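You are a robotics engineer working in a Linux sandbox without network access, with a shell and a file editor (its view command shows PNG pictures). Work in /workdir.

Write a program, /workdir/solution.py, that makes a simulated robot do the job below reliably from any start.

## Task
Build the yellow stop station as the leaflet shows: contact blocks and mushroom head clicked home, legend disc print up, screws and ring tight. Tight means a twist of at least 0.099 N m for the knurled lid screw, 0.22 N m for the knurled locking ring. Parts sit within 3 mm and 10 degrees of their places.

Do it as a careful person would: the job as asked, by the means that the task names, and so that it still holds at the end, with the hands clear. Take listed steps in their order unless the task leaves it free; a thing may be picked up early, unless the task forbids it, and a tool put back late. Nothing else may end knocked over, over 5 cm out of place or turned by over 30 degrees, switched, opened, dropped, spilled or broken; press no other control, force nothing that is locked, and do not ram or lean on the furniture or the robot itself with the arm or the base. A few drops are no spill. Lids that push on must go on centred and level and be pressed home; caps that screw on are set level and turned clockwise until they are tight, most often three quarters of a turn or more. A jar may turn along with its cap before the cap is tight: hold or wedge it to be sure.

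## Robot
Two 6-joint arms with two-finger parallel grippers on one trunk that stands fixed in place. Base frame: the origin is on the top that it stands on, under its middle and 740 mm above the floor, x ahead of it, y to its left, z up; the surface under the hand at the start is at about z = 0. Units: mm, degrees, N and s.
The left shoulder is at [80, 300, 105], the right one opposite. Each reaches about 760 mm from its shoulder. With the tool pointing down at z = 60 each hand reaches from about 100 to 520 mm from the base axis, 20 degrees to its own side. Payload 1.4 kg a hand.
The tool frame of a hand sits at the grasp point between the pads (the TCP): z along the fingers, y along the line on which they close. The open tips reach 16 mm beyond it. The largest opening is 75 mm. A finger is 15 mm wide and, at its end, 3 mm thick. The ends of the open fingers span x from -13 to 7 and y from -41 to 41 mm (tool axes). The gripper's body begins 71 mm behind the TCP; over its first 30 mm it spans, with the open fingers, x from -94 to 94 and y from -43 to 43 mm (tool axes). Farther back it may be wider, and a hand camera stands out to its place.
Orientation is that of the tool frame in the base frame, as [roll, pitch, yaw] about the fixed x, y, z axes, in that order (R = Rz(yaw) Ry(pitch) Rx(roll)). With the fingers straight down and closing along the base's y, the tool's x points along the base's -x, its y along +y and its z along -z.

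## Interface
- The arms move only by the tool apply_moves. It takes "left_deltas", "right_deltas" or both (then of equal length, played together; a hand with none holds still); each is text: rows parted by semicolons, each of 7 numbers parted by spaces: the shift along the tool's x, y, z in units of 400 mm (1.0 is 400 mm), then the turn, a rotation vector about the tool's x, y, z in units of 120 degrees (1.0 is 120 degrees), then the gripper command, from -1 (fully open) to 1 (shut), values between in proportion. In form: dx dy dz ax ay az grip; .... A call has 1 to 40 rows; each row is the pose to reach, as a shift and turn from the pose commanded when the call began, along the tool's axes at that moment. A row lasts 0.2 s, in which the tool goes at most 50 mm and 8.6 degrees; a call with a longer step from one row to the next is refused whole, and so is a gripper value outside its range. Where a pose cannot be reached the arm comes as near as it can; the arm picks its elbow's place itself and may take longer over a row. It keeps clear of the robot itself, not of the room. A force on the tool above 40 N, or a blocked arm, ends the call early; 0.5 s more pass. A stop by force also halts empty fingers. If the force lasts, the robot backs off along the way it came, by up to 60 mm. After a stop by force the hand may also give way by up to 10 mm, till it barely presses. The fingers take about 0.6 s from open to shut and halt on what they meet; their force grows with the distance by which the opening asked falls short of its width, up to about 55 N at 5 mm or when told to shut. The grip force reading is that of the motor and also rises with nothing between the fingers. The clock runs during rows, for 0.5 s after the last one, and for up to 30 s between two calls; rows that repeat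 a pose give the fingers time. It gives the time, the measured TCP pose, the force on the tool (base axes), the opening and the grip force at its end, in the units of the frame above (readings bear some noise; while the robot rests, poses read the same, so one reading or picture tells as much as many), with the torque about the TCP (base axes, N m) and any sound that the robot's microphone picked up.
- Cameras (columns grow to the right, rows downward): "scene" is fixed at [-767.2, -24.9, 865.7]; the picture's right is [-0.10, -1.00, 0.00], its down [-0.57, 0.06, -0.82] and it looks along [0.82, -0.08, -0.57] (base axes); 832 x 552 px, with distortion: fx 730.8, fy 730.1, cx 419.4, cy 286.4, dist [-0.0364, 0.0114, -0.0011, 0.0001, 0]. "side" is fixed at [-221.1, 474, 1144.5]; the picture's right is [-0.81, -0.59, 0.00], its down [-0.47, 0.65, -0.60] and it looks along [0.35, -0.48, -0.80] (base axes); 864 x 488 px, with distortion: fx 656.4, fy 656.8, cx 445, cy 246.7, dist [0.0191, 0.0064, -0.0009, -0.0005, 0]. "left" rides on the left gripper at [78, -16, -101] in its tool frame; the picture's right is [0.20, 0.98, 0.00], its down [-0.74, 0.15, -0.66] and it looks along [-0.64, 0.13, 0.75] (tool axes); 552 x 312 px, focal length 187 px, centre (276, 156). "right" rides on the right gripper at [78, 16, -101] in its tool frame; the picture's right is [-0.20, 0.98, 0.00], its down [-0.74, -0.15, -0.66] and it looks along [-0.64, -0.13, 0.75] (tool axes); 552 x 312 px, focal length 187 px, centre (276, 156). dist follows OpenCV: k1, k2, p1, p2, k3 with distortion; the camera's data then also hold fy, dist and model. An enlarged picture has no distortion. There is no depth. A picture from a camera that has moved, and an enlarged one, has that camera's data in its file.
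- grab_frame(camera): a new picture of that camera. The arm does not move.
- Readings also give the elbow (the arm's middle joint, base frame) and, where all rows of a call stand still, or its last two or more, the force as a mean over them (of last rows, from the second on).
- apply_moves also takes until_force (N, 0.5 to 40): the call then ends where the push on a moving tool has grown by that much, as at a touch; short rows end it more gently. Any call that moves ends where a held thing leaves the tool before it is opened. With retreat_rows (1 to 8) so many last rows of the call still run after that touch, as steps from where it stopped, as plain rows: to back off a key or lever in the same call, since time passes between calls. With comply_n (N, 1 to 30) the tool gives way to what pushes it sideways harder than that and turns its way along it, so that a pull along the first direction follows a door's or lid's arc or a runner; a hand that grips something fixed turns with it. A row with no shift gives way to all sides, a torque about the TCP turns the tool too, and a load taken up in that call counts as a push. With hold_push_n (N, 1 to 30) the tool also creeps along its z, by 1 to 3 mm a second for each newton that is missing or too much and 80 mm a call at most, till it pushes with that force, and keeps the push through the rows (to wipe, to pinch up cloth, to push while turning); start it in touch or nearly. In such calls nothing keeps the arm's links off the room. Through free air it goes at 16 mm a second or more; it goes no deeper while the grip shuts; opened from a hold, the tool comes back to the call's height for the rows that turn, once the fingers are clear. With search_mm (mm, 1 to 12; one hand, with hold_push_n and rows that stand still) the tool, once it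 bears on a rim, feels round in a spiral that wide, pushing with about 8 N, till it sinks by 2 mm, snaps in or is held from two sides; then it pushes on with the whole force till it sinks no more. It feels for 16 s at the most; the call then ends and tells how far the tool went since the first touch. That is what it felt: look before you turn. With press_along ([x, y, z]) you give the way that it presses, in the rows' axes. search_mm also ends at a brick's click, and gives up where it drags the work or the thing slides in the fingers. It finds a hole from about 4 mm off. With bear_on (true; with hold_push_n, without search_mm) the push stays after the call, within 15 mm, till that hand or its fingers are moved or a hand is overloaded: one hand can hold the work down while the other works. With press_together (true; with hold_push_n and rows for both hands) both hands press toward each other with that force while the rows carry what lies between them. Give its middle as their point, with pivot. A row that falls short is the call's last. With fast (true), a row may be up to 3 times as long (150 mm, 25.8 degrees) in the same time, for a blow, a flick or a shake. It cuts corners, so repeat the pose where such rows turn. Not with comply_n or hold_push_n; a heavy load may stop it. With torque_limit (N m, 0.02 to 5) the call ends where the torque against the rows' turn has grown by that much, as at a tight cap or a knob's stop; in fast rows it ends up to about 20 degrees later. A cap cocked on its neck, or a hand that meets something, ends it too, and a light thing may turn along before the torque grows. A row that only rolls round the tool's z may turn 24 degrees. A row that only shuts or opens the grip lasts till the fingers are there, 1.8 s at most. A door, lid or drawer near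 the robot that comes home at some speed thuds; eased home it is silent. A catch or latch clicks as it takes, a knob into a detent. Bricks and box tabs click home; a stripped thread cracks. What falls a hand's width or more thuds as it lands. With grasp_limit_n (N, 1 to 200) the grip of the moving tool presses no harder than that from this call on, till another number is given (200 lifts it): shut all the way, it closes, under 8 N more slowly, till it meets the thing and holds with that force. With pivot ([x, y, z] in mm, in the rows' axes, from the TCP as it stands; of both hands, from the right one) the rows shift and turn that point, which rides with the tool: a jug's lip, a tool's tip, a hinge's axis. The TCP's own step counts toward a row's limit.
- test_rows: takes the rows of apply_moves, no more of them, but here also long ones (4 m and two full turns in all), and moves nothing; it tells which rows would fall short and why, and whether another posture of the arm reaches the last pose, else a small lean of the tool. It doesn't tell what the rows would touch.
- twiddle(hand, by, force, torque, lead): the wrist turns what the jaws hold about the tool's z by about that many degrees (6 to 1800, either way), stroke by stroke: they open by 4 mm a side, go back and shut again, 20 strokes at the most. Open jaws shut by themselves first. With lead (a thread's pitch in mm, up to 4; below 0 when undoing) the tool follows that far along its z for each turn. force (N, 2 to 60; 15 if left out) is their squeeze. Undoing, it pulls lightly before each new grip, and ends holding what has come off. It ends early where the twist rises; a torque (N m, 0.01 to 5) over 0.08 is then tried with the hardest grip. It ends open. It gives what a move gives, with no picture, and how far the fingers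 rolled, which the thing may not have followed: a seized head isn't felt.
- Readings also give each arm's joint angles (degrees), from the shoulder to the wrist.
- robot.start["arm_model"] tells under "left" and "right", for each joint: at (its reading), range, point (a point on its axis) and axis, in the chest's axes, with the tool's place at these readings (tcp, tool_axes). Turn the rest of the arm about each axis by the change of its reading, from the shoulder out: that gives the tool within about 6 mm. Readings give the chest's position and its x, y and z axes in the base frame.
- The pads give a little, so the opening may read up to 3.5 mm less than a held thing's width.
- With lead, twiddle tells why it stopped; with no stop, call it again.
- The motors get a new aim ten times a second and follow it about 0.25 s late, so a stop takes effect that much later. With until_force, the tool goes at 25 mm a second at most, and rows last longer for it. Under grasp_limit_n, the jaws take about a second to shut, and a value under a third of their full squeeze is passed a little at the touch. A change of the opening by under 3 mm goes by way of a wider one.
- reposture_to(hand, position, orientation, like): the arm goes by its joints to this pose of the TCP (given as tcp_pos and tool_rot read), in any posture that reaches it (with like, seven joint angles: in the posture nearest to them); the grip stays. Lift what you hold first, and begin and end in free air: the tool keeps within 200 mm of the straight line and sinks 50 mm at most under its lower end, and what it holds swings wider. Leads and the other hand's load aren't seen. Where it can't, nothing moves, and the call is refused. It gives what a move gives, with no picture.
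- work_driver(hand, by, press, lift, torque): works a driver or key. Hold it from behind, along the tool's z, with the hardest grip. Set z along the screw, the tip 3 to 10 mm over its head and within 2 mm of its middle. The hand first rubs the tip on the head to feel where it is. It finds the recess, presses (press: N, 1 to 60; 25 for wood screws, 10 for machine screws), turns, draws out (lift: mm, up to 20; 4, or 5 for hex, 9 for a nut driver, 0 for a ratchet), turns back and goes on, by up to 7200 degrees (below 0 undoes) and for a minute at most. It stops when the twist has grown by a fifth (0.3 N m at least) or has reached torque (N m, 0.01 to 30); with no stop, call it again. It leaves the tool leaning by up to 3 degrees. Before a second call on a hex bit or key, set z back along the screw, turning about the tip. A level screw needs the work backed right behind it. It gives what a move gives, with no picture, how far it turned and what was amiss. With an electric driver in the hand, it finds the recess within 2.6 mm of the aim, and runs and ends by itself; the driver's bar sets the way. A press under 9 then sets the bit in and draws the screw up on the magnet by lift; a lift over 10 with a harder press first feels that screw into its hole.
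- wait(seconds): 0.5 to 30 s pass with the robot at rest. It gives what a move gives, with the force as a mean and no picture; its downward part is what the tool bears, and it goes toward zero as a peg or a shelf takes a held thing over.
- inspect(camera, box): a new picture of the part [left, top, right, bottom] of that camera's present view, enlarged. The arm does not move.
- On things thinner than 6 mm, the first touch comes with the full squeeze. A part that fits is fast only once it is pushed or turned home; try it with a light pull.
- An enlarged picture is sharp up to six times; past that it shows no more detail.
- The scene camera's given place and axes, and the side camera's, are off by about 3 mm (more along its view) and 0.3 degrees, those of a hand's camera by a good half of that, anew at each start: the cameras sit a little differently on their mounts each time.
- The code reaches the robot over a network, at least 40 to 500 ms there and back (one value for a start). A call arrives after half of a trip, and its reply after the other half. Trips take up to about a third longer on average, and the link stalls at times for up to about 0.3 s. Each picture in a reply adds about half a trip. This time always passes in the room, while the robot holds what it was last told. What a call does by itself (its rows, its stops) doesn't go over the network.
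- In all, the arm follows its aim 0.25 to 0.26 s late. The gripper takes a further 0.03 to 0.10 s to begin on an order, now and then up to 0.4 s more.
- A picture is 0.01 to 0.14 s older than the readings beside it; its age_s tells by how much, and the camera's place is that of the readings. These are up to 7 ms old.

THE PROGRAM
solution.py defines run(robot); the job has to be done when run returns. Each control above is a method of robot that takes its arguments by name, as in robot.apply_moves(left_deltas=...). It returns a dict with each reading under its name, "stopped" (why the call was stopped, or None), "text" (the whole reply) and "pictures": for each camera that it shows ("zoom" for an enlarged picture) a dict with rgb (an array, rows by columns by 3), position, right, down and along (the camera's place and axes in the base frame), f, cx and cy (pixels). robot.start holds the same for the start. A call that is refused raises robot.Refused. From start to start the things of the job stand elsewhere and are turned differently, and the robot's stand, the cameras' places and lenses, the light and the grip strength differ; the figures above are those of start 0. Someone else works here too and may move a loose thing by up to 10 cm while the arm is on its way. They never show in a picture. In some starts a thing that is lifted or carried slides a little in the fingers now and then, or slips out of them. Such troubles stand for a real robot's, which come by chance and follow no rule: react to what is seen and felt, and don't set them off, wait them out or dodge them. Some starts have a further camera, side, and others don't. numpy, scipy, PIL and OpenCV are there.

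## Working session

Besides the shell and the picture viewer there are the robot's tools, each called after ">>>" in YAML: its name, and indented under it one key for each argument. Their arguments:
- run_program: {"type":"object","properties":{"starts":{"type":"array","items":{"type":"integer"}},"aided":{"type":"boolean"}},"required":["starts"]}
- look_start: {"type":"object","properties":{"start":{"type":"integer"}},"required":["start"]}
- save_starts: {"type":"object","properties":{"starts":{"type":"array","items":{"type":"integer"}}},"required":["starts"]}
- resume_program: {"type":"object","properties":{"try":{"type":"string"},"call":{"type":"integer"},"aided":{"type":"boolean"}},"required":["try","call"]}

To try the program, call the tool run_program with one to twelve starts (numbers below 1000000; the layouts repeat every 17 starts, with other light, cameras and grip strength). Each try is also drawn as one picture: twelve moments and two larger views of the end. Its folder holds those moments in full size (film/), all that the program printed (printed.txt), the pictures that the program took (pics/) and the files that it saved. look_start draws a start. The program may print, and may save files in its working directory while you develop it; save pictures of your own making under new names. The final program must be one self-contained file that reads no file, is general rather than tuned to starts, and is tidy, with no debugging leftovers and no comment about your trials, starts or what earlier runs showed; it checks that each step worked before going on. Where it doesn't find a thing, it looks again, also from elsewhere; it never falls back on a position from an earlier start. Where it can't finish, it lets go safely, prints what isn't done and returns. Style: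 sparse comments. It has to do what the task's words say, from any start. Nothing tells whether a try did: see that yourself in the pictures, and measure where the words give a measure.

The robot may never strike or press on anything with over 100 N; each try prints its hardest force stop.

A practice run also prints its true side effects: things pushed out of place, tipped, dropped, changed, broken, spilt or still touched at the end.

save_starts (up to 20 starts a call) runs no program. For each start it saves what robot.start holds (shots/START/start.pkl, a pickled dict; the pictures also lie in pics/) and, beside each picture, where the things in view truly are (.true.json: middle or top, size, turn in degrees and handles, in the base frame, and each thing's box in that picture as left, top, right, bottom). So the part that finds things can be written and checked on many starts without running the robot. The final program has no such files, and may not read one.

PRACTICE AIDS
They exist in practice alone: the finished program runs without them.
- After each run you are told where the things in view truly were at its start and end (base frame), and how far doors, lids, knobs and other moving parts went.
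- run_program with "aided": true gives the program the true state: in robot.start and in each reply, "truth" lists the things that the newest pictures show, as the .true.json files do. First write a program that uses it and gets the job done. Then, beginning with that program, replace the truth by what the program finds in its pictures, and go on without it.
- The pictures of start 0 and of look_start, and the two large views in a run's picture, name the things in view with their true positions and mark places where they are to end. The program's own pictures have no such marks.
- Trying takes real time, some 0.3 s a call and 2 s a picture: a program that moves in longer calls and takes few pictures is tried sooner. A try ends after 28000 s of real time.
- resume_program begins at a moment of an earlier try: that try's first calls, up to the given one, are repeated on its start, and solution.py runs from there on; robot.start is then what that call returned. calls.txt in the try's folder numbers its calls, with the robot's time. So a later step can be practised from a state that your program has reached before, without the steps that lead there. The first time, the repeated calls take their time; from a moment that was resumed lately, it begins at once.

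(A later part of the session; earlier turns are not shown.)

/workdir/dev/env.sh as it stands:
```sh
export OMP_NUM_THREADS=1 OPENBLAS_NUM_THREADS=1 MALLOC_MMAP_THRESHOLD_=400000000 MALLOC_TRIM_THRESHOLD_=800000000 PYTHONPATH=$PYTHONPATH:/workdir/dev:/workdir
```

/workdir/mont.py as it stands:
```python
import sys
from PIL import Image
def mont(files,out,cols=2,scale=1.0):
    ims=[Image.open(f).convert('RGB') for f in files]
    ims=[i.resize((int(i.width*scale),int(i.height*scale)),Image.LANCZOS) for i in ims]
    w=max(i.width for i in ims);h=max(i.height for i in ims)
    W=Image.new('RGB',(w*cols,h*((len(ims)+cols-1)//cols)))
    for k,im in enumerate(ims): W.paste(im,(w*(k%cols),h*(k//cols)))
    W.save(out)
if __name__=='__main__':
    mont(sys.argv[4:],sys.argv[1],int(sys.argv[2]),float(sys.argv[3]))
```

>>> run_program:
  starts: [2023,2029,2014,2015,2016,2017,2018,2019,2020,2021,2022]

```text
start 2023: the program ran to its end; ended at 1073 s after 660 calls; force stops 0; side effects: none; picture: runs/046_start2023/film.png
truly, at the start (base frame, mm): stop station base middle [303.0, -132.0, 24.0], turned -140.0 degrees; cable grommet middle [180.0, -248.0, 10.0], turned 58.0 degrees; cable grommet middle [343.0, 2.0, 10.0], turned 125.0 degrees; stop station lid middle [305.0, -316.0, 30.0], turned -141.0 degrees; legend disc middle [547.0, -170.0, 31.0], turned -50.0 degrees; contact block middle [188.0, 37.0, 22.0], turned -18.0 degrees; contact block middle [244.0, -24.0, 22.0], turned -46.0 degrees; contact block middle [137.0, -93.0, 22.0], turned 30.0 degrees; knurled lid screw middle [114.0, -204.0, 8.0], turned 25.0 degrees; knurled lid screw middle [487.0, -312.0, 8.0], turned 166.0 degrees; knurled locking ring middle [393.0,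 -243.0, 5.0], turned 101.0 degrees; mushroom head middle [104.0, 41.0, 11.0], turned -49.0 degrees; screw holder middle [519.0, -135.0, 18.0], turned -50.0 degrees; stop station leaflet middle [525.0, 63.0, 133.0], turned -45.0 degrees
truly, at the end (base frame, mm): stop station base middle [303.0, -131.0, 24.0], turned -140.0 degrees; cable grommet middle [276.0, -154.0, 32.0], turned -141.0 degrees; cable grommet middle [331.0, -109.0, 32.0], turned 39.0 degrees; stop station lid middle [303.0, -131.0, 73.0], turned -140.0 degrees; legend disc middle [303.0, -132.0, 78.0], turned -36.0 degrees; contact block middle [317.0, -120.0, 35.0], turned 40.0 degrees; contact block middle [303.0, -131.0, 35.0], turned -140.0 degrees; contact block middle [290.0, -142.0, 35.0], turned 40.0 degrees; knurled lid screw middle [299.0, -170.0, 67.0], turned 97.0 degrees; knurled lid screw middle [308.0, -93.0, 67.0], turned 141.0 degrees; knurled locking ring middle [303.0, -131.0, 84.0], turned 101.0 degrees; mushroom head middle [303.0, -131.0, 104.0], turned -100.0 degrees; stop station leaflet middle [525.0, 63.0, 133.0], turned -45.0 degrees; screw holder middle [519.0, -135.0, 18.0], turned -50.0 degrees
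the hand doesn't get to the grommet; trying again

start 2029: the program ran to its end; ended at 329 s after 232 calls; force stops 0; side effects: none; picture: runs/046_start2029/film.png
truly, at the start (base frame, mm): stop station base middle [282.0, -148.0, 24.0], turned -47.0 degrees; cable grommet middle [426.0, -131.0, 10.0], turned -138.0 degrees; cable grommet middle [73.0, 40.0, 10.0], turned -117.0 degrees; stop station lid middle [370.0, -382.0, 30.0], turned 141.0 degrees; legend disc middle [489.0, -288.0, 31.0], turned -54.0 degrees; contact block middle [140.0, -12.0, 22.0], turned 168.0 degrees; contact block middle [126.0, -217.0, 22.0], turned -128.0 degrees; contact block middle [168.0, -300.0, 22.0], turned -10.0 degrees; knurled lid screw middle [565.0, -245.0, 8.0], turned -116.0 degrees; knurled lid screw middle [655.0, -213.0, 8.0], turned 44.0 degrees; knurled locking ring middle [288.0, -296.0, 5.0], turned -63.0 degrees; mushroom head middle [104.0, -117.0, 11.0], turned -147.0 degrees; screw holder middle [462.0, -252.0, 18.0], turned -54.0 degrees; stop station leaflet middle [493.0, 14.0, 133.0], turned -46.0 degrees
truly, at the end (base frame, mm): stop station base middle [282.0, -148.0, 24.0], turned -47.0 degrees; cable grommet middle [426.0, -131.0, 10.0], turned -138.0 degrees; cable grommet middle [73.0, 40.0, 10.0], turned -117.0 degrees; stop station lid middle [370.0, -382.0, 30.0], turned 141.0 degrees; legend disc middle [489.0, -288.0, 31.0], turned -54.0 degrees; contact block middle [270.0, -135.0, 35.0], turned 133.0 degrees; contact block middle [126.0, -217.0, 22.0], turned -128.0 degrees; contact block middle [129.0, 65.0, 22.0], turned -23.0 degrees; knurled lid screw middle [565.0, -245.0, 8.0], turned -116.0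 degrees; knurled lid screw middle [655.0, -213.0, 8.0], turned 44.0 degrees; knurled locking ring middle [288.0, -296.0, 5.0], turned -63.0 degrees; mushroom head middle [104.0, -117.0, 11.0], turned -147.0 degrees; screw holder middle [462.0, -252.0, 18.0], turned -54.0 degrees; stop station leaflet middle [493.0, 14.0, 133.0], turned -46.0 degrees
there is no free way for the arm; trying again
the green block is not where it should be; trying again
the green block is not where it should be; trying again
the green block is not where it should be; trying again
the green block is not where it should be; trying again
the green block is not where it should be; trying again
the green block is not where it should be; trying again
the green block is not where it should be; trying again
the green block is not where it should be; trying again
the green block is not where it should be; giving up
Not done the green block is not where it should be 1

start 2014: the program ran to its end; ended at 1232 s after 668 calls; force stops 0; side effects: none; picture: runs/046_start2014/film.png
truly, at the start (base frame, mm): stop station base middle [282.0, 74.0, 24.0], turned -121.0 degrees; cable grommet middle [378.0, 215.0, 10.0], turned 171.0 degrees; cable grommet middle [398.0, 95.0, 10.0], turned 49.0 degrees; stop station lid middle [443.0, -248.0, 30.0], turned -46.0 degrees; legend disc middle [432.0, -126.0, 31.0], turned -93.0 degrees; contact block middle [186.0, 219.0, 22.0], turned -171.0 degrees; contact block middle [470.0, 376.0, 22.0], turned -21.0 degrees; contact block middle [312.0, 265.0, 22.0], turned -54.0 degrees; knurled lid screw middle [165.0, -100.0, 8.0], turned 100.0 degrees; knurled lid screw middle [340.0, -133.0, 8.0], turned 110.0 degrees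; knurled locking ring middle [326.0, -227.0, 5.0], turned -39.0 degrees; mushroom head middle [427.0, 251.0, 11.0], turned -13.0 degrees; screw holder middle [434.0, -81.0, 18.0], turned -93.0 degrees; stop station leaflet middle [584.0, 120.0, 133.0], turned -87.0 degrees
truly, at the end (base frame, mm): stop station base middle [282.0, 74.0, 24.0], turned -120.0 degrees; cable grommet middle [299.0, 105.0, 32.0], turned -120.0 degrees; cable grommet middle [264.0, 44.0, 32.0], turned -120.0 degrees; stop station lid middle [281.0, 74.0, 73.0], turned 60.0 degrees; legend disc middle [281.0, 75.0, 78.0], turned -65.0 degrees; contact block middle [290.0, 89.0, 35.0], turned -120.0 degrees; contact block middle [282.0, 74.0, 35.0], turned -120.0 degrees; contact block middle [273.0, 60.0, 35.0], turned -120.0 degrees; knurled lid screw middle [272.0, 112.0, 67.0], turned 20.0 degrees; knurled lid screw middle [291.0, 37.0, 67.0], turned 108.0 degrees; knurled locking ring middle [281.0, 74.0, 84.0], turned -37.0 degrees; mushroom head middle [281.0, 74.0, 104.0], turned -29.0 degrees; screw holder middle [436.0, -83.0, 18.0], turned -92.0 degrees

start 2015: the program ran to its end; ended at 1186 s after 657 calls; force stops 0; side effects: none; picture: runs/046_start2015/film.png
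truly, at the start (base frame, mm): stop station base middle [305.0, 83.0, 24.0], turned 73.0 degrees; cable grommet middle [451.0, 148.0, 10.0], turned 71.0 degrees; cable grommet middle [204.0, 317.0, 10.0], turned -145.0 degrees; stop station lid middle [321.0, -208.0, 30.0], turned -87.0 degrees; legend disc middle [453.0, -119.0, 31.0], turned -85.0 degrees; contact block middle [204.0, 253.0, 22.0], turned 163.0 degrees; contact block middle [288.0, 380.0, 22.0], turned 149.0 degrees; contact block middle [186.0, -1.0, 22.0], turned -28.0 degrees; knurled lid screw middle [440.0, 106.0, 8.0], turned -76.0 degrees; knurled lid screw middle [155.0, -189.0, 8.0], turned -28.0 degrees; knurled locking ring middle [343.0, -96.0, 5.0], turned 64.0 degrees; mushroom head middle [176.0, 378.0, 11.0], turned 47.0 degrees; screw holder middle [448.0, -74.0, 18.0], turned -85.0 degrees; stop station leaflet middle [610.0, 84.0, 133.0], turned -89.0 degrees
truly, at the end (base frame, mm): stop station base middle [305.0, 83.0, 24.0], turned 73.0 degrees; cable grommet middle [295.0, 49.0, 32.0], turned 72.0 degrees; cable grommet middle [316.0, 117.0, 32.0], turned -107.0 degrees; stop station lid middle [305.0, 84.0, 73.0], turned -107.0 degrees; legend disc middle [305.0, 84.0, 78.0], turned -55.0 degrees; contact block middle [300.0, 67.0, 35.0], turned 73.0 degrees; contact block middle [305.0, 83.0, 35.0], turned 73.0 degrees; contact block middle [310.0, 99.0, 35.0], turned -107.0 degrees; knurled lid screw middle [323.0, 48.0, 67.0], turned 8.0 degrees; knurled lid screw middle [288.0, 118.0, 67.0], turned 43.0 degrees; knurled locking ring middle [305.0, 84.0, 84.0], turned 94.0 degrees; mushroom head middle [305.0, 84.0, 104.0], turned -62.0 degrees; screw holder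 middle [448.0, -74.0, 18.0], turned -85.0 degrees

start 2016: the program ran to its end; ended at 994 s after 575 calls; force stops 0; side effects: none; picture: runs/046_start2016/film.png
truly, at the start (base frame, mm): stop station base middle [400.0, -129.0, 24.0], turned 72.0 degrees; cable grommet middle [239.0, -86.0, 10.0], turned 14.0 degrees; cable grommet middle [305.0, -24.0, 10.0], turned -150.0 degrees; stop station lid middle [382.0, -464.0, 30.0], turned -145.0 degrees; legend disc middle [601.0, -388.0, 31.0], turned -60.0 degrees; contact block middle [210.0, -11.0, 22.0], turned -47.0 degrees; contact block middle [79.0, -131.0, 22.0], turned 149.0 degrees; contact block middle [323.0, -232.0, 22.0], turned 159.0 degrees; knurled lid screw middle [451.0, -273.0, 8.0], turned -18.0 degrees; knurled lid screw middle [580.0, -193.0, 8.0], turned 66.0 degrees; knurled locking ring middle [356.0, -341.0, 5.0], turned 23.0 degrees; mushroom head middle [273.0, -284.0, 11.0], turned 80.0 degrees; screw holder middle [578.0, -349.0, 18.0], turned -60.0 degrees; stop station leaflet middle [606.0, -17.0, 133.0], turned -45.0 degrees
truly, at the end (base frame, mm): stop station base middle [400.0, -129.0, 24.0], turned 72.0 degrees; cable grommet middle [389.0, -163.0, 32.0], turned 73.0 degrees; cable grommet middle [410.0, -95.0, 32.0], turned -108.0 degrees; stop station lid middle [400.0, -129.0, 73.0], turned -108.0 degrees; legend disc middle [399.0, -129.0, 78.0], turned -54.0 degrees; contact block middle [405.0, -113.0, 35.0], turned -108.0 degrees; contact block middle [400.0, -129.0, 35.0], turned 72.0 degrees; contact block middle [394.0, -145.0, 35.0], turned -108.0 degrees; knurled lid screw middle [383.0, -94.0, 67.0], turned 82.0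 degrees; knurled lid screw middle [417.0, -164.0, 67.0], turned 64.0 degrees; knurled locking ring middle [400.0, -129.0, 84.0], turned 53.0 degrees; mushroom head middle [400.0, -129.0, 104.0], turned 123.0 degrees; screw holder middle [579.0, -348.0, 18.0], turned -60.0 degrees

start 2017: the program ran to its end; ended at 1206 s after 596 calls; force stops 0; side effects: none; picture: runs/046_start2017/film.png
truly, at the start (base frame, mm): stop station base middle [403.0, -191.0, 24.0], turned 134.0 degrees; cable grommet middle [353.0, -16.0, 10.0], turned 43.0 degrees; cable grommet middle [334.0, -247.0, 10.0], turned 132.0 degrees; stop station lid middle [300.0, -324.0, 30.0], turned -174.0 degrees; legend disc middle [616.0, -300.0, 31.0], turned -44.0 degrees; contact block middle [204.0, -299.0, 22.0], turned -143.0 degrees; contact block middle [307.0, -106.0, 22.0], turned -49.0 degrees; contact block middle [236.0, -263.0, 22.0], turned -148.0 degrees; knurled lid screw middle [217.0, -199.0, 8.0], turned -45.0 degrees; knurled lid screw middle [538.0, -345.0, 8.0], turned 61.0 degrees; knurled locking ring middle [467.0, -300.0, 5.0], turned 164.0 degrees; mushroom head middle [188.0, 41.0, 11.0], turned 78.0 degrees; screw holder middle [584.0, -269.0, 18.0], turned -44.0 degrees; stop station leaflet middle [508.0, 30.0, 133.0], turned -43.0 degrees
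truly, at the end (base frame, mm): stop station base middle [401.0, -191.0, 24.0], turned 135.0 degrees; cable grommet middle [376.0, -166.0, 32.0], turned -45.0 degrees; cable grommet middle [426.0, -216.0, 32.0], turned 135.0 degrees; stop station lid middle [401.0, -192.0, 73.0], turned 135.0 degrees; legend disc middle [401.0, -192.0, 78.0], turned -27.0 degrees; contact block middle [413.0, -203.0, 35.0], turned 135.0 degrees; contact block middle [401.0, -191.0, 35.0], turned -45.0 degrees; contact block middle [389.0, -179.0, 35.0], turned 135.0 degrees; knurled lid screw middle [440.0, -192.0, 67.0], turned 92.0 degrees; knurled lid screw middle [362.0, -191.0, 67.0], turned 83.0 degrees; knurled locking ring middle [401.0, -192.0, 84.0], turned 168.0 degrees; mushroom head middle [401.0, -192.0, 104.0], turned 18.0 degrees; stop station leaflet middle [508.0, 30.0, 133.0], turned -43.0 degrees; screw holder middle [584.0, -269.0, 18.0], turned -44.0 degrees

start 2018: the program ran to its end; ended at 1190 s after 609 calls; force stops 0; side effects: none; picture: runs/046_start2018/film.png
truly, at the start (base frame, mm): stop station base middle [288.0, -193.0, 24.0], turned -47.0 degrees; cable grommet middle [217.0, -44.0, 10.0], turned -117.0 degrees; cable grommet middle [115.0, 60.0, 10.0], turned -80.0 degrees; stop station lid middle [279.0, -409.0, 30.0], turned 149.0 degrees; legend disc middle [507.0, -387.0, 31.0], turned -70.0 degrees; contact block middle [290.0, -45.0, 22.0], turned 75.0 degrees; contact block middle [303.0, -3.0, 22.0], turned 27.0 degrees; contact block middle [89.0, -73.0, 22.0], turned -69.0 degrees; knurled lid screw middle [204.0, -295.0, 8.0], turned 125.0 degrees; knurled lid screw middle [339.0, -539.0, 8.0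], turned 152.0 degrees; knurled locking ring middle [401.0, -126.0, 5.0], turned 128.0 degrees; mushroom head middle [175.0, -73.0, 11.0], turned 60.0 degrees; screw holder middle [492.0, -345.0, 18.0], turned -70.0 degrees; stop station leaflet middle [490.0, 0.0, 133.0], turned -45.0 degrees
truly, at the end (base frame, mm): stop station base middle [287.0, -195.0, 24.0], turned -47.0 degrees; cable grommet middle [311.0, -221.0, 32.0], turned 133.0 degrees; cable grommet middle [263.0, -169.0, 32.0], turned 133.0 degrees; stop station lid middle [287.0, -194.0, 73.0], turned 133.0 degrees; legend disc middle [287.0, -195.0, 78.0], turned -17.0 degrees; contact block middle [276.0, -182.0, 35.0], turned -47.0 degrees; contact block middle [287.0, -195.0, 35.0], turned -47.0 degrees; contact block middle [299.0, -207.0, 35.0], turned 133.0 degrees; knurled lid screw middle [326.0, -197.0, 67.0], turned 98.0 degrees; knurled lid screw middle [249.0, -192.0, 67.0], turned 55.0 degrees; knurled locking ring middle [287.0, -194.0, 84.0], turned 113.0 degrees; mushroom head middle [287.0, -194.0, 104.0], turned -3.0 degrees; screw holder middle [492.0, -345.0, 18.0], turned -70.0 degrees; stop station leaflet middle [490.0, 0.0, 133.0], turned -45.0 degrees

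start 2019: the program ran to its end; ended at 1204 s after 618 calls; force stops 0; side effects: none; picture: runs/046_start2019/film.png
truly, at the start (base frame, mm): stop station base middle [361.0, -163.0, 24.0], turned -136.0 degrees; cable grommet middle [321.0, -269.0, 10.0], turned 150.0 degrees; cable grommet middle [214.0, -40.0, 10.0], turned 160.0 degrees; stop station lid middle [224.0, -397.0, 30.0], turned -14.0 degrees; legend disc middle [602.0, -250.0, 31.0], turned -23.0 degrees; contact block middle [212.0, -157.0, 22.0], turned 71.0 degrees; contact block middle [281.0, -236.0, 22.0], turned -122.0 degrees; contact block middle [408.0, -262.0, 22.0], turned -121.0 degrees; knurled lid screw middle [690.0, -281.0, 8.0], turned -57.0 degrees; knurled lid screw middle [290.0, -316.0, 8.0], turned -96.0 degrees; knurled locking ring middle [509.0, -452.0, 5.0], turned -37.0 degrees; mushroom head middle [294.0, 15.0, 11.0], turned 88.0 degrees; screw holder middle [561.0, -233.0, 18.0], turned -23.0 degrees; stop station leaflet middle [533.0, 42.0, 133.0], turned -46.0 degrees
truly, at the end (base frame, mm): stop station base middle [360.0, -163.0, 24.0], turned -136.0 degrees; cable grommet middle [386.0, -138.0, 32.0], turned -137.0 degrees; cable grommet middle [335.0, -188.0, 32.0], turned -136.0 degrees; stop station lid middle [360.0, -163.0, 73.0], turned 43.0 degrees; legend disc middle [360.0, -163.0, 78.0], turned 21.0 degrees; contact block middle [373.0, -151.0, 35.0], turned 44.0 degrees; contact block middle [360.0, -163.0, 35.0], turned -136.0 degrees; contact block middle [348.0, -175.0, 35.0], turned -136.0 degrees; knurled lid screw middle [362.0, -124.0, 67.0], turned 101.0 degrees; knurled lid screw middle [359.0, -202.0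, 67.0], turned 60.0 degrees; knurled locking ring middle [360.0, -163.0, 84.0], turned -3.0 degrees; mushroom head middle [360.0, -163.0, 104.0], turned 42.0 degrees; stop station leaflet middle [533.0, 42.0, 133.0], turned -46.0 degrees; screw holder middle [561.0, -233.0, 18.0], turned -23.0 degrees

start 2020: the program ran to its end; ended at 1003 s after 572 calls; force stops 0; side effects: none; picture: runs/046_start2020/film.png
truly, at the start (base frame, mm): stop station base middle [259.0, -305.0, 24.0], turned -130.0 degrees; cable grommet middle [270.0, -12.0, 10.0], turned -55.0 degrees; cable grommet middle [345.0, -13.0, 10.0], turned 134.0 degrees; stop station lid middle [381.0, -372.0, 30.0], turned -132.0 degrees; legend disc middle [524.0, -259.0, 31.0], turned -32.0 degrees; contact block middle [368.0, -108.0, 22.0], turned -14.0 degrees; contact block middle [370.0, -268.0, 22.0], turned 35.0 degrees; contact block middle [229.0, -155.0, 22.0], turned 169.0 degrees; knurled lid screw middle [604.0, -446.0, 8.0], turned -56.0 degrees; knurled lid screw middle [318.0, -183.0, 8.0], turned -49.0 degrees; knurled locking ring middle [488.0, -480.0, 5.0], turned -169.0 degrees; mushroom head middle [68.0, 92.0, 11.0], turned 28.0 degrees; screw holder middle [486.0, -235.0, 18.0], turned -32.0 degrees; stop station leaflet middle [603.0, -10.0, 133.0], turned -45.0 degrees
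truly, at the end (base frame, mm): stop station base middle [259.0, -306.0, 24.0], turned -130.0 degrees; cable grommet middle [281.0, -279.0, 32.0], turned -130.0 degrees; cable grommet middle [236.0, -333.0, 32.0], turned 50.0 degrees; stop station lid middle [259.0, -306.0, 73.0], turned -130.0 degrees; legend disc middle [259.0, -306.0, 78.0], turned 3.0 degrees; contact block middle [270.0, -293.0, 35.0], turned 50.0 degrees; contact block middle [259.0, -306.0, 35.0], turned 50.0 degrees; contact block middle [248.0, -319.0, 35.0], turned -130.0 degrees; knurled lid screw middle [262.0, -345.0, 67.0], turned 92.0 degrees; knurled lid screw middle [256.0, -267.0, 67.0], turned 44.0 degrees; knurled locking ring middle [259.0, -306.0, 84.0], turned -160.0 degrees; mushroom head middle [259.0, -306.0, 104.0], turned -74.0 degrees; screw holder middle [486.0, -235.0, 18.0], turned -32.0 degrees
the grommet is not where it should be; trying again

start 2021: the program ran to its end; ended at 1323 s after 650 calls; force stops 0; side effects: none; picture: runs/046_start2021/film.png
truly, at the start (base frame, mm): stop station base middle [378.0, -187.0, 24.0], turned -45.0 degrees; cable grommet middle [547.0, -156.0, 10.0], turned 147.0 degrees; cable grommet middle [410.0, -46.0, 10.0], turned 10.0 degrees; stop station lid middle [417.0, -453.0, 30.0], turned -19.0 degrees; legend disc middle [577.0, -294.0, 31.0], turned -40.0 degrees; contact block middle [236.0, -14.0, 22.0], turned 112.0 degrees; contact block middle [501.0, -129.0, 22.0], turned -10.0 degrees; contact block middle [439.0, -90.0, 22.0], turned 98.0 degrees; knurled lid screw middle [314.0, -106.0, 8.0], turned 143.0 degrees; knurled lid screw middle [733.0, -292.0, 8.0], turned 148.0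 degrees; knurled locking ring middle [536.0, -363.0, 5.0], turned 159.0 degrees; mushroom head middle [344.0, -14.0, 11.0], turned -171.0 degrees; screw holder middle [542.0, -265.0, 18.0], turned -40.0 degrees; stop station leaflet middle [610.0, -31.0, 133.0], turned -48.0 degrees
truly, at the end (base frame, mm): stop station base middle [378.0, -188.0, 24.0], turned -44.0 degrees; cable grommet middle [352.0, -163.0, 32.0], turned 136.0 degrees; cable grommet middle [403.0, -213.0, 32.0], turned -44.0 degrees; stop station lid middle [377.0, -188.0, 73.0], turned -44.0 degrees; legend disc middle [377.0, -188.0, 78.0], turned -24.0 degrees; contact block middle [390.0, -200.0, 35.0], turned -44.0 degrees; contact block middle [378.0, -188.0, 35.0], turned -44.0 degrees; contact block middle [365.0, -176.0, 35.0], turned -44.0 degrees; knurled lid screw middle [416.0, -188.0, 67.0], turned 61.0 degrees; knurled lid screw middle [339.0, -188.0, 67.0], turned 110.0 degrees; knurled locking ring middle [377.0, -188.0, 84.0], turned 165.0 degrees; mushroom head middle [377.0, -188.0, 104.0], turned 159.0 degrees; screw holder middle [542.0, -265.0, 18.0], turned -40.0 degrees
the screw is not where it should be; trying again

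start 2022: the program ran to its end; ended at 1076 s after 624 calls; force stops 0; side effects: none; picture: runs/046_start2022/film.png
truly, at the start (base frame, mm): stop station base middle [371.0, -143.0, 24.0], turned -108.0 degrees; cable grommet middle [386.0, 10.0, 10.0], turned -61.0 degrees; cable grommet middle [468.0, -243.0, 10.0], turned 117.0 degrees; stop station lid middle [382.0, -406.0, 30.0], turned 145.0 degrees; legend disc middle [617.0, -273.0, 31.0], turned -40.0 degrees; contact block middle [288.0, -45.0, 22.0], turned -22.0 degrees; contact block middle [187.0, 5.0, 22.0], turned 68.0 degrees; contact block middle [155.0, -33.0, 22.0], turned -142.0 degrees; knurled lid screw middle [453.0, -319.0, 8.0], turned -56.0 degrees; knurled lid screw middle [222.0, -83.0, 8.0], turned -40.0 degrees; knurled locking ring middle [628.0, -394.0, 5.0], turned 150.0 degrees; mushroom head middle [148.0, -137.0, 11.0], turned -119.0 degrees; screw holder middle [582.0, -244.0, 18.0], turned -40.0 degrees; stop station leaflet middle [549.0, 32.0, 133.0], turned -46.0 degrees
truly, at the end (base frame, mm): stop station base middle [371.0, -143.0, 24.0], turned -108.0 degrees; cable grommet middle [382.0, -110.0, 32.0], turned -108.0 degrees; cable grommet middle [360.0, -177.0, 32.0], turned -108.0 degrees; stop station lid middle [371.0, -143.0, 73.0], turned -108.0 degrees; legend disc middle [370.0, -143.0, 78.0], turned 36.0 degrees; contact block middle [366.0, -159.0, 35.0], turned 72.0 degrees; contact block middle [371.0, -143.0, 35.0], turned 72.0 degrees; contact block middle [376.0, -127.0, 35.0], turned -108.0 degrees; knurled lid screw middle [354.0, -108.0, 67.0], turned 94.0 degrees; knurled lid screw middle [388.0, -178.0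, 67.0], turned 79.0 degrees; knurled locking ring middle [371.0, -143.0, 84.0], turned 179.0 degrees; mushroom head middle [371.0, -143.0, 104.0], turned -120.0 degrees; screw holder middle [582.0, -244.0, 18.0], turned -40.0 degrees; stop station leaflet middle [549.0, 32.0, 133.0], turned -46.0 degrees
```

```bash
cd /workdir; grep -n "green\|TROUBLE\|target" runs/046_start2029/log.txt | cut -c1-190 | head -50
```

```text
14:    rec scene green block [ 120. -210.   22.] merit 0.83 [ 130.08 -217.82   -0.3 ] up [ 0. -0.  1.] 
15:  fit004 scene green block ok s=0.87 z=0.4 len=190 [-0.12 -0.01 -0.27 -0.05 -0.07 -0.02]  
62:TROUBLE there is no free way for the arm t=54
75:  target table [132.  64.   0.] up [0. 0. 1.] 11.9 rest 10.4
91:  target 0 3.9
114:  plan green block [ 127.72 -218.06   -0.  ] right total 21.0 via table lean -40 w 11.6 4.0 (8, 0) tilt 0.00 up [ 0. -0.  1.] 
115:    rec right green block [ 127.71 -218.06   21.5 ] merit 0.69 [ 126.91 -218.67   -0.35] up [-0.01 -0.    1.  ] 
116:  fit050 right green block ok s=0.63 z=1.1 len=182 [-0.94  0.22 -0.09 -0.06  0.24  0.18]  
117:  fit051 right green block BAD s=0.50 z=1.1 len=178 [ 0.35 -0.23  0.16  0.05  0.12  0.22]  
118:TROUBLE the green block is not where it should be t=194
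119:    rec right green block [ 132. -222.   22.] merit 0.70 [ 126.68 -218.53   -0.12] up [-0. -0.  1.] 
120:  fit052 right green block ok s=0.70 z=0.4 len=180 [ 0.04  0.01 -0.05 -0.05  0.1   0.05]  
121:  plan green block [ 126.71 -218.33   -0.  ] right total 21.8 via table lean -40 w 11.6 4.0 (15, 0) tilt -0.00 up [-0. -0.  1.] 
122:    rec right green block [ 126.71 -218.32   21.5 ] merit 0.68 [ 127.21 -217.87   -0.33] up [-0. -0.  1.] 
123:  fit053 right green block ok s=0.64 z=1.3 len=180 [ 0.62 -0.11 -0.19 -0.06  0.06  0.34]  
124:  fit054 right green block BAD LOOSE s=0.55 z=0.9 len=180 [ 0.69 -0.85  0.91  0.26  0.41 -0.  ]  
125:TROUBLE the green block is not where it should be t=210
126:    rec right green block [ 132. -222.   22.] merit 0.71 [ 127.02 -218.79   -0.31] up [-0. -0.  1.] 
127:  fit055 right green block ok s=0.72 z=0.3 len=180 [ 0.04 -0.   -0.12 -0.05  0.05  0.06]  
128:  plan green block [ 127.04 -218.66   -0.01] right total 21.7 via table lean -40 w 11.6 4.0 (8, 0) tilt -0.00 up [-0. -0.  1.] 
129:    rec right green block [ 127.04 -218.65   21.49] merit 0.67 [ 127.21 -218.01   -0.28] up [-0. -0.  1.] 
130:  fit056 right green block ok s=0.64 z=1.1 len=181 [ 0.56  0.23 -0.09 -0.03  0.09 -0.06]  
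131:  fit057 right green block BAD LOOSE s=0.55 z=0.9 len=180 [ 0.65 -0.13  0.98  0.3   0.35  0.2 ]  
132:TROUBLE the green block is not where it should be t=226
133:    rec right green block [ 132. -222.   22.] merit 0.70 [ 126.54 -218.36   -0.33] up [-0. -0.  1.] 
134:  fit058 right green block ok s=0.70 z=0.3 len=180 [ 0.04 -0.03 -0.13 -0.03  0.06 -0.01]  
135:  plan green block [ 126.61 -218.24   -0.01] right total 21.7 via table lean -44 w 11.6 4.0 (8, 0) tilt -0.00 up [-0. -0.  1.] 
136:    rec right green block [ 126.61 -218.23   21.49] merit 0.67 [ 127.44 -218.04   -0.12] up [-0.  0.  1.] 
137:  fit059 right green block ok s=0.66 z=1.4 len=184 [ 0.65 -0.51 -0.16 -0.02  0.05 -0.08]  
138:  fit060 right green block BAD s=0.48 z=0.7 len=181 [ 0.19 -0.   -0.35  0.09  0.   -0.02]  
139:TROUBLE the green block is not where it should be t=242
140:    rec right green block [ 129. -219.   22.] merit 0.69 [ 126.6  -218.18   -0.24] up [-0. -0.  1.] 
141:    rec scene green block [ 117. -210.   22.] merit 0.85 [ 127.62 -217.63   -0.09] up [ 0. -0.  1.] 
142:  fit061 scene green block ok s=0.89 z=0.3 len=191 [-0.02 -0.04 -0.16 -0.02 -0.03  0.  ]  
143:  plan green block [ 127.3  -217.74   -0.  ] right total 21.3 via table lean -40 w 11.6 4.0 (8, 0) tilt 0.00 up [ 0. -0.  1.] 
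144:    rec right green block [ 127.29 -217.75   21.5 ] merit 0.68 [ 126.42 -217.87   -0.38] up [-0. -0.  1.] 
145:  fit062 right green block ok s=0.66 z=1.1 len=181 [-0.6   0.51  0.05 -0.01  0.12  0.27]  
146:  fit063 right green block BAD LOOSE s=0.56 z=0.9 len=179 [ 0.67 -0.18  1.12  0.29  0.33  0.23]  
147:TROUBLE the green block is not where it should be t=257
148:    rec right green block [ 132. -222.   22.] merit 0.70 [ 126.82 -218.2    -0.24] up [-0. -0.  1.] 
149:  fit064 right green block ok s=0.69 z=0.2 len=179 [ 0.03 -0.01 -0.1  -0.02  0.04  0.04]  
150:  plan green block [ 126.85 -218.14   -0.01] right total 23.0 via table lean -40 w 11.6 4.0 (8, 0) tilt -0.00 up [-0. -0.  1.] 
151:    rec right green block [ 126.85 -218.13   21.49] merit 0.67 [ 127.03 -217.84   -0.14] up [-0. -0.  1.] 
152:  fit065 right green block ok s=0.65 z=0.8 len=182 [ 0.35  0.01 -0.04 -0.02  0.04  0.06]  
153:  fit066 right green block BAD s=0.48 z=1.2 len=179 [ 0.57 -0.42  0.16  0.09  0.03 -0.08]  
154:TROUBLE the green block is not where it should be t=272
155:    rec right green block [ 129. -222.   22.] merit 0.70 [ 126.71 -218.21   -0.13] up [-0. -0.  1.] 
156:  fit067 right green block ok s=0.71 z=0.3 len=180 [ 0.03 -0.   -0.08 -0.02  0.05  0.01]  
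157:  plan green block [ 126.74 -218.12   -0.  ] right total 22.2 via table lean -40 w 11.6 4.0 (15, 0) tilt -0.00 up [-0. -0.  1.] 
158:    rec right green block [ 126.74 -218.11   21.5 ] merit 0.69 [ 127.06 -217.63   -0.21] up [-0. -0.  1.] 
```

```bash
cd /workdir && . dev/env.sh; d=runs/046_start2029/fits; python3 mont.py /tmp/m.png 2 1.3 $d/050.jpg $d/051.jpg $d/052.jpg $d/060.jpg; sed -n 58,63p runs/046_start2029/log.txt | cut -c1-200
```

```text
  fit024 right holder ok s=0.48 z=1.2 len=27 [ 0.06  2.51  0.35 -0.01  0.03 -1.6 ]  
SURVEY 6 [-1.  1.  0.] t=54 n=63 base 0/0 lid 1/0 lege 1/0 mush 1/0 red  1/0 red  2/0 gree 1/0 scre 2/0 scre 1/0 grom 1/0 grom 1/0 ring 1/0 hold 1/0 leaf 8/0
CHECKPOINT 63 survey t=54
  plan red block [ 170.8  -301.87   -0.  ] right total 16.9 via table lean -35 w 11.6 4.0 None tilt -0.00 up [-0.  0.  1.] 
TROUBLE there is no free way for the arm t=54
    rec right screw [ 555. -240.    8.] merit 0.93 [ 559.99 -241.44    7.29] up [-1.  0. -0.] 
```

View /tmp/m.png

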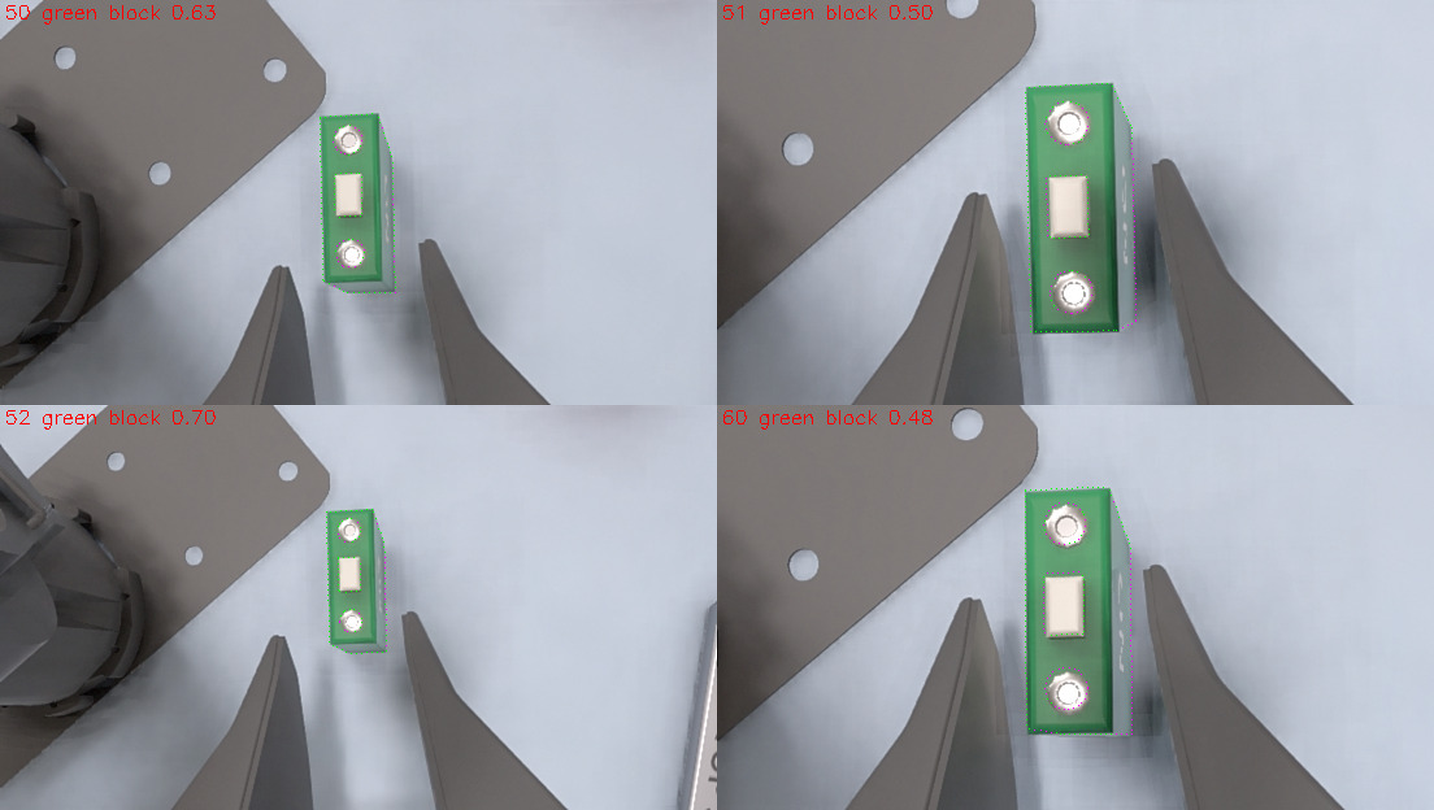

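```bash
cd /workdir && for s in 2023 2020 2021; do echo == $s; grep -B9 -A3 TROUBLE runs/046_start$s/log.txt | cut -c1-170 | sed 's/  */ /g'; done; grep -h "STOP" runs/046_start20*/log.txt | grep -v torque | cut -c1-220 | head; grep "plan\|at grasp" runs/046_start2014/log.txt | sed -n '12,40p' | cut -c1-120 | sed 's/  */ /g'
```

```text
== 2023
 STOP right 250.3 None ["right hand out of reach, approached as far as the arm can: row 2 (row 2: the arm would meet the robot's body; short by 7.0 mm and 2.0 degrees)"]
 fit092 right grommet ok s=0.79 z=0.2 len=122 [-0.05 0.03 0.06 0. 0. -0.03] 
 STOP right 251.7 None ["right hand out of reach, approached as far as the arm can: row 2 (row 2: the arm would meet the robot's body; short by 8.0 mm and 1.0 degrees)"]
 at grasp [ 2.53 -1.8 14.24]
 STOP right 252.4 None ["right hand out of reach, approached as far as the arm can: row 1 (row 1: the arm would meet the robot's body; short by 12.0 mm and 2.0 degrees)"
 at grasp [ 2.52 -1.8 14.24]
 STOP right 253.2 None ["right hand out of reach, approached as far as the arm can: row 1 (row 1: the arm would meet the robot's body; short by 12.0 mm and 2.0 degrees)"
 at grasp [ 2.51 -1.8 14.24]
 STOP right 254.0 None ["right hand out of reach, approached as far as the arm can: row 1 (row 1: the arm would meet the robot's body; short by 12.0 mm and 2.0 degrees)"
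TROUBLE the hand doesn't get to the grommet t=254
 plan grommet [ 179.94 -250.89 0.01] right total 13.6 via table lean -25 w 21 0 None tilt 0.00 up [-0. 0. 1.] 
 rec right grommet [ 179.95 -250.89 9.41] merit 0.85 [ 179.64 -251.35 0.49] up [-0.01 0. 1. ] 
 fit093 right grommet ok s=0.84 z=0.8 len=112 [-0.46 -0.06 0.22 0.04 0.13 0.06] 
== 2020
 height grommet 0.90 [-0.09 0.1 -0.45 -0.25 0.01 -0.18]
 fit071 right base ok s=0.85 z=0.4 len=841 [-0.03 0.01 -0.06 0.01 -0.02 0. ] 
 best_of grommet [0.89 0.87 0.42 0.41 0.42 0.38 0.32 0.31 0.23]
 fit072 right grommet ok s=0.89 z=0.5 len=52 [-0.1 0.1 -0.39 -0.42 -0.07 -0.11] 
 height grommet 0.89 [-0.1 0.1 -0.39 -0.42 -0.07 -0.11]
CHECKPOINT 156 DONE grommet t=216
 plan grommet [352.37 -18.24 0. ] right total 3.6 direct lean 12 w 21 0 None tilt 0.00 up [-0. -0. 1.] 
 rec right grommet [352.37 -18.24 9.4 ] merit 0.00
 fit073 right grommet BAD s=0.00 z=0.0 len=125 [-0. 0. 0. 0. 0. 0.] 
TROUBLE the grommet is not where it should be t=224
 rec right lid [ 348. -396. 25.] merit 0.00
 rec right grommet [300. -57. 10.] merit 0.94 [299.99 -56.92 0.22] up [0. 0. 1.] 
 fit074 right grommet ok s=0.90 z=0.2 len=124 [-0.11 0.03 0.07 0.04 -0.02 -0. ] 
== 2021
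 wring [0.13 0.1 0.08 0.15 0.1 0.11 0.19 0.09 0.1 0.15 0.15 0.14 0.17 0.18 0.23 0.24] z 92.6
 fit143 right base ok s=0.90 z=2.3 len=368 [ 2.58 -1.22 -0.2 -0.06 -0.12 0.17] 
 best_of screw [0.87 0.87 0.85 0.27 0.31 0.31 0.25 0.27 0.18 0.14 0.19 0.11 0.07 0.07 0.06]
 fit144 right screw ok s=0.87 z=0.4 len=65 [ 0.07 -0.02 0.19 -0.19 -0.43 0.05] 
 height screw 0.87 [-0.27 -0.22 0.19 -0.27 0.38 0.05]
CHECKPOINT 362 DONE screw t=688
 plan screw [ 737.23 -284.78 7.69] right total 33.8 via table lean -12 w 3.4 4.0 (8, 0) tilt 0.71 up [-1. -0. 0.] 
 rec right screw [ 731.99 -293.18 7.69] merit 0.00
 fit145 right screw BAD s=0.00 z=0.0 len=130 [ 0. -0. 0. -0. -0. -0.] 
TROUBLE the screw is not where it should be t=700
 rec right screw [ 687. -291. 8.] merit 0.84 [ 684.01 -295.22 6.62] up [-1. 0. -0.] 
 fit146 right screw ok s=0.79 z=0.5 len=124 [ 0.41 0.33 0.07 -0.02 0.05 0.01] 
 plan screw [ 683.91 -294.92 7.68] right total 25.8 via table lean 46 w 15.4 0 (0, 0) tilt -0.26 up [-1. 0. -0.] 
  STOP left 1222.9 None ["left hand out of reach, approached as far as the arm can: row 1 (row 1: the arm can't take that pose from this posture; short by 0.0 mm and 3.0 degrees)"] [0.2, -0.4, 0.8]
  STOP right 1197.6 None ["right hand out of reach, approached as far as the arm can: row 1 (row 1: the arm can't take that pose from this posture; short by 0.0 mm and 4.0 degrees)"] [1.0, 0.2, 1.3]
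  STOP right 247.7 None ["right hand out of reach, approached as far as the arm can: row 2 (row 2: the arm would meet the robot's body; short by 4.0 mm and 1.0 degrees)"] [2.8, 0.1, 0.8]
  STOP right 249.0 None ["right hand out of reach, approached as far as the arm can: row 2 (row 2: the arm would meet the robot's body; short by 7.0 mm and 2.0 degrees)"] [2.8, -0.2, 1.8]
  STOP right 250.3 None ["right hand out of reach, approached as far as the arm can: row 2 (row 2: the arm would meet the robot's body; short by 7.0 mm and 2.0 degrees)"] [3.1, -0.7, 1.1]
  STOP right 251.7 None ["right hand out of reach, approached as far as the arm can: row 2 (row 2: the arm would meet the robot's body; short by 8.0 mm and 1.0 degrees)"] [1.9, -0.3, 0.6]
  STOP right 252.4 None ["right hand out of reach, approached as far as the arm can: row 1 (row 1: the arm would meet the robot's body; short by 12.0 mm and 2.0 degrees)"] [2.8, -0.8, 1.1]
  STOP right 253.2 None ["right hand out of reach, approached as far as the arm can: row 1 (row 1: the arm would meet the robot's body; short by 12.0 mm and 2.0 degrees)"] [2.4, -1.8, 1.2]
  STOP right 254.0 None ["right hand out of reach, approached as far as the arm can: row 1 (row 1: the arm would meet the robot's body; short by 12.0 mm and 2.0 degrees)"] [2.5, -1.8, 1.4]
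 plan lid [ 441.26 -248.04 0.04] right total 11.8 via table lean 12 w 20.6 0 None tilt 0.00 up [0. 0. 1.] 
 plan lid [ 443.15 -247.69 0.04] right total 5.0 direct lean 22 w 20.6 0 None tilt -0.00 up [0. 0. 1.] 
 at grasp [ 0.83 -0.56 0.72]
 plan screw [175.25 -96.91 7.7 ] right total 12.7 via table lean 12 w 15.4 0 None tilt 0.00 up [-1. 0. -0.] 
 at grasp [-0.27 -0.37 0.04]
 plan screw [ 351.04 -127.61 7.71] right total 12.6 via table lean 12 w 15.4 0 None tilt 0.00 up [-1. 0. -0.] 
 at grasp [-1.19 -0.96 -0.4 ]
 plan screw [114.89 -95.56 7.72] right total 12.6 via table lean 12 w 15.4 0 None tilt 0.00 up [-1. 0. 0.] 
 at grasp [-0.22 0.09 -0.65]
 plan screw [113.27 -91.78 7.71] right total 7.0 direct lean -35 w 15.4 0 None tilt 0.00 up [-1. 0. 0.] 
 at grasp [0.54 0.13 0.54]
 plan screw [ 234.43 -180.99 7.68] left total 5.8 direct lean -35 w 15.4 0 None tilt 0.00 up [-1. 0. -0.] 
 at grasp [ 0.86 -0.16 2.18]
 at grasp [ 1.13 -0.89 1.35]
 at grasp [ 0.21 -1.17 1.33]
 plan legend disc [ 433.25 -124.3 29.99] left total 6.3 direct lean 32 w 56.6 0 None tilt -0.00 up [-0. 0. 1.] 
 at grasp [-1.31 0.22 -0.1 ]
 plan ring [ 327.22 -226.23 -0. ] right total 10.2 via table lean 12 w 31.3 0 None tilt 0.00 up [-0. 0. 1.] 
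 at grasp [-0.82 -0.25 -0.31]
 plan ring [215.44 -80.5 0. ] right total 6.3 direct lean 22 w 31.3 0 None tilt 0.00 up [-0. 0. 1.] 
 at grasp [-0.27 0.15 -0.01]
 plan mushroom head [426.97 252.34 -0.05] left total 3.5 direct lean 12 w 38.2 0 None tilt 0.00 up [-0. 0. 1.] 
 at grasp [-0.42 -0.24 0.91]
```

```bash
cd /workdir && grep -l "can't take that pose" runs/04[26]*/log.txt; for s in 2014 2017; do tail -7 runs/046_start$s/log.txt | cut -c1-200; tail -8 runs/046_start$s/calls.txt; done
```

```text
runs/046_start2014/log.txt
runs/046_start2017/log.txt
  press 20 F [0.36, -2.21, 17.76] z 116.6 ['heard: snap']
  fit252 left base ok s=0.74 z=2.2 len=542 [-0.42  1.27 -0.53  0.14  0.03 -0.13]  
  fit253 left mushroom head(held) ok s=0.88 z=0.3 len=100 [ 0.    0.01 -0.02  0.03 -0.06 -0.  ]  
  lowered 0 [-0.56  0.15  0.3  -0.03 -0.14 -0.17] True
  STOP left 1222.9 None ["left hand out of reach, approached as far as the arm can: row 1 (row 1: the arm can't take that pose from this posture; short by 0.0 mm and 3.0 degrees)"] [0.2, -0.4, 0.8]
CHECKPOINT 666 DONE mushroom head t=1226
END 11 t=1232 cpu 117 rss 219
661 1216.6 s apply_moves
662 1219.4 s apply_moves
663 1220.8 s apply_moves
664 1221.0 s inspect
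665 1222.9 s apply_moves
666 1225.5 s apply_moves
667 1228.2 s apply_moves
668 1232.2 s apply_moves
  press 20 F [1.59, 0.18, 18.39] z 112.5 ['heard: snap']
  fit224 right base ok s=0.80 z=2.8 len=512 [ 1.56  0.62 -0.77  0.14 -0.08  0.1 ]  
  fit225 right mushroom head(held) ok s=0.88 z=0.2 len=98 [ 0.   -0.02 -0.    0.02 -0.01  0.  ]  
  lowered 0 [-0.5  -0.39 -0.26  0.08 -0.07 -0.06] True
  STOP right 1197.6 None ["right hand out of reach, approached as far as the arm can: row 1 (row 1: the arm can't take that pose from this posture; short by 0.0 mm and 4.0 degrees)"] [1.0, 0.2, 1.3]
CHECKPOINT 594 DONE mushroom head t=1200
END 11 t=1206 cpu 96 rss 229
589 1190.4 s apply_moves
590 1193.3 s apply_moves
591 1194.7 s apply_moves
592 1195.1 s inspect
593 1197.6 s apply_moves
594 1200.3 s apply_moves
595 1202.9 s apply_moves
596 1206.2 s apply_moves
```

```bash
cd /workdir && for s in 2023 2014 2015 2016 2017 2018 2019 2020 2021 2022; do echo $s; grep "wring\|  stroke " runs/046_start$s/log.txt | grep -B1 wring | grep -v '^--' | sed 's/  */ /g' | cut -c1-150| tail -4; done; cat dev/x22.py | head -50
```

```text
2023
 stroke 1452 False 14.6 [0.04, 0.12, -0.05] t=742
 wring [0.09 0.1 0.13 0.18 0.23 0.13 0.14 0.16 0.18 0.28 0.21] z 94.0
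 stroke 2166 False 30.5 [-0.05, 0.04, -0.14] t=995
 wring [0.08 0.09 0.13 0.19 0.22 0.14 0.18 0.2 0.26 0.31 0.33 0.51] z 94.9
2014
 stroke 1458 False 14.4 [0.07, -0.09, -0.03] t=844
 wring [0.02 0.07 0.14 0.14 0.17 0.08 0.17 0.14 0.18 0.19 0.21 0.19 0.25] z 93.1
 stroke 2163 False 30.7 [0.06, 0.14, -0.06] t=1160
 wring [0.16 0.17 0.23 0.23 0.24 0.28 0.43 0.37] z 93.7
2015
 stroke 1458 False 14.8 [-0.02, -0.05, -0.01] t=857
 wring [0.09 0.09 0.19 0.23 0.22 0.15 0.1 0.14 0.22 0.19 0.15 0.29] z 93.6
 stroke 2163 False 30.6 [0.07, 0.11, -0.1] t=1104
 wring [0.12 0.08 0.14 0.19 0.15 0.25 0.21 0.27 0.36 0.34 0.49] z 94.3
2016
 stroke 1449 False 14.6 [0.08, 0.03, -0.11] t=680
 wring [0.03 0.06 0.11 0.06 0.17 0.08 0.17 0.14 0.1 0.12 0.14 0.21 0.16 0.17 0.17 0.21 0.31] z 92.2
 stroke 2160 False 30.8 [0.12, 0.12, -0.07] t=920
 wring [0.03 0.11 0.14 0.18 0.19 0.14 0.2 0.24 0.24 0.27 0.4 0.3 0.35] z 94.1
2017
 stroke 1458 False 14.7 [0.06, 0.07, 0.02] t=843
 wring [0.05 0.1 0.04 0.09 0.13 0.09 0.12 0.12 0.14 0.2 0.2 0.25] z 92.6
 stroke 2163 False 30.5 [0.08, 0.14, -0.11] t=1109
 wring [0.14 0.09 0.1 0.12 0.07 0.17 0.2 0.21 0.18 0.25 0.42 0.35 0.3 0.36] z 94.2
2018
 stroke 1479 False 14.7 [0.11, 0.02, -0.13] t=797
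 wring [-0.25 -0.12 -0.03 0.07 0.16 0.1 0.24 0.09 0.13 0.17 0.17 0.26 0.12 0.27] z 94.6
 stroke 2163 False 30.7 [-0.1, -0.02, -0.08] t=1106
 wring [-0.07 0.02 0.06 0.13 0.16 0.13 0.15 0.21 0.2 0.21 0.29 0.34 0.33 0.33] z 94.6
2019
 stroke 1467 False 14.7 [0.08, -0.05, -0.13] t=856
 wring [-0.13 -0.01 0.07 0.18 0.27 0.12 0.14 0.17 0.18 0.21 0.18 0.21] z 93.4
 stroke 2172 False 30.7 [-0.09, 0.19, -0.13] t=1124
 wring [-0.13 0.04 0.12 0.12 0.19 0.2 0.22 0.23 0.42 0.34 0.36] z 94.5
2020
 stroke 1464 False 14.9 [0.1, 0.05, -0.11] t=699
 wring [0.09 0.17 0.16 0.16 0.16 0.17 0.26 0.22] z 94.3
 stroke 2160 False 30.6 [-0.18, 0.12, -0.12] t=924
 wring [0.04 0.07 0.1 0.13 0.1 0.1 0.16 0.12 0.21 0.24 0.31 0.3 0.32 0.41] z 95.1
2021
 stroke 1452 False 15.0 [0.15, 0.16, -0.09] t=965
 wring [0.08 0.09 0.09 0.1 0.18 0.23 0.14 0.14 0.16 0.23 0.23 0.24] z 93.3
 stroke 2163 False 30.6 [0.02, 0.27, -0.14] t=1234
 wring [0.06 0.18 0.2 0.25 0.21 0.28 0.28 0.32 0.41] z 94.8
2022
 stroke 1458 False 14.4 [0.01, -0.06, -0.09] t=720
 wring [0.11 0.17 0.14 0.18 0.19 0.19 0.21 0.23] z 94.4
 stroke 2163 False 30.9 [-0.11, 0.15, -0.25] t=1004
 wring [0.06 0.12 0.13 0.18 0.2 0.29 0.23 0.28 0.26 0.32 0.4 ] z 94.8
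def yaw_of(robot, arm, name):
    r = robot.inspect(camera=arm.name, box=[0, 0, 552, 312]); T = r['truth']
    T = T if isinstance(T, list) else T.get('things', T)
    if not DBG.get('once'): DBG['once'] = 1; log(str(T)[:1500])
    t = max((t for t in T if name in t['name']), key=lambda t: t.get('centre', t.get('middle'))[2]); return t.get('yaw', t.get('turn'))
_wring = wring
def wring(arm, path, twist):
    name = 'screw' if arm.gap < 30 else 'ring'
    log('yaw before', yaw_of(arm.world.robot, arm, 'lid screw' if name == 'screw' else name)); r = _wring(arm, path, twist); log('yaw after', yaw_of(arm.world.robot, arm, 'lid screw' if name == 'screw' else name)); return r
def run(robot):
    robot = Counting(robot); world, thing, place = restore(robot)
    thread = THREADS[thing.kind]; arm = world.nearest_arm; name = 'lid screw' if thing.kind is SCREW else 'ring'
    screw_down(world, thing, place)
    def joints(poses, up=0.0):
        return arm.joints_for(shift(z=up) @ world.station.pose @ poses)
    (tools, entry), gap = widest_stroke(world, arm, thing, place, thread), thread.width + 9
    arm.sink(world.station.pose @ tools[entry], 20)
    arm.send(arm.rows_along(joints(tools[np.linspace(entry, 25, abs(25 - entry) + 1, dtype=int)], 1), 3.4), fast=True)
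    arm.settle(world.station.pose @ tools[25], 6)
    lead = arm.lead(arm.pose[:3, 3], 8); arm.shut(); path = joints(tools)
    arm.send(path[25] + np.outer([0.3, 0.7, 1], lead))
    for ks in (range(24, 4, -1), range(6, 33)):
        felt = []
        for k in ks:
            arm.send([path[k] + lead]); T = np.array(arm.reply[arm.name + "_ft_torque"])
            felt.append((k * 3, yaw_of(robot, arm, name), T[2], (arm.commanded - arm.joints)[5] * STIFFNESS[5], arm.gap))
        for row in np.array(felt).T: log(row)
    arm.open(gap)
```

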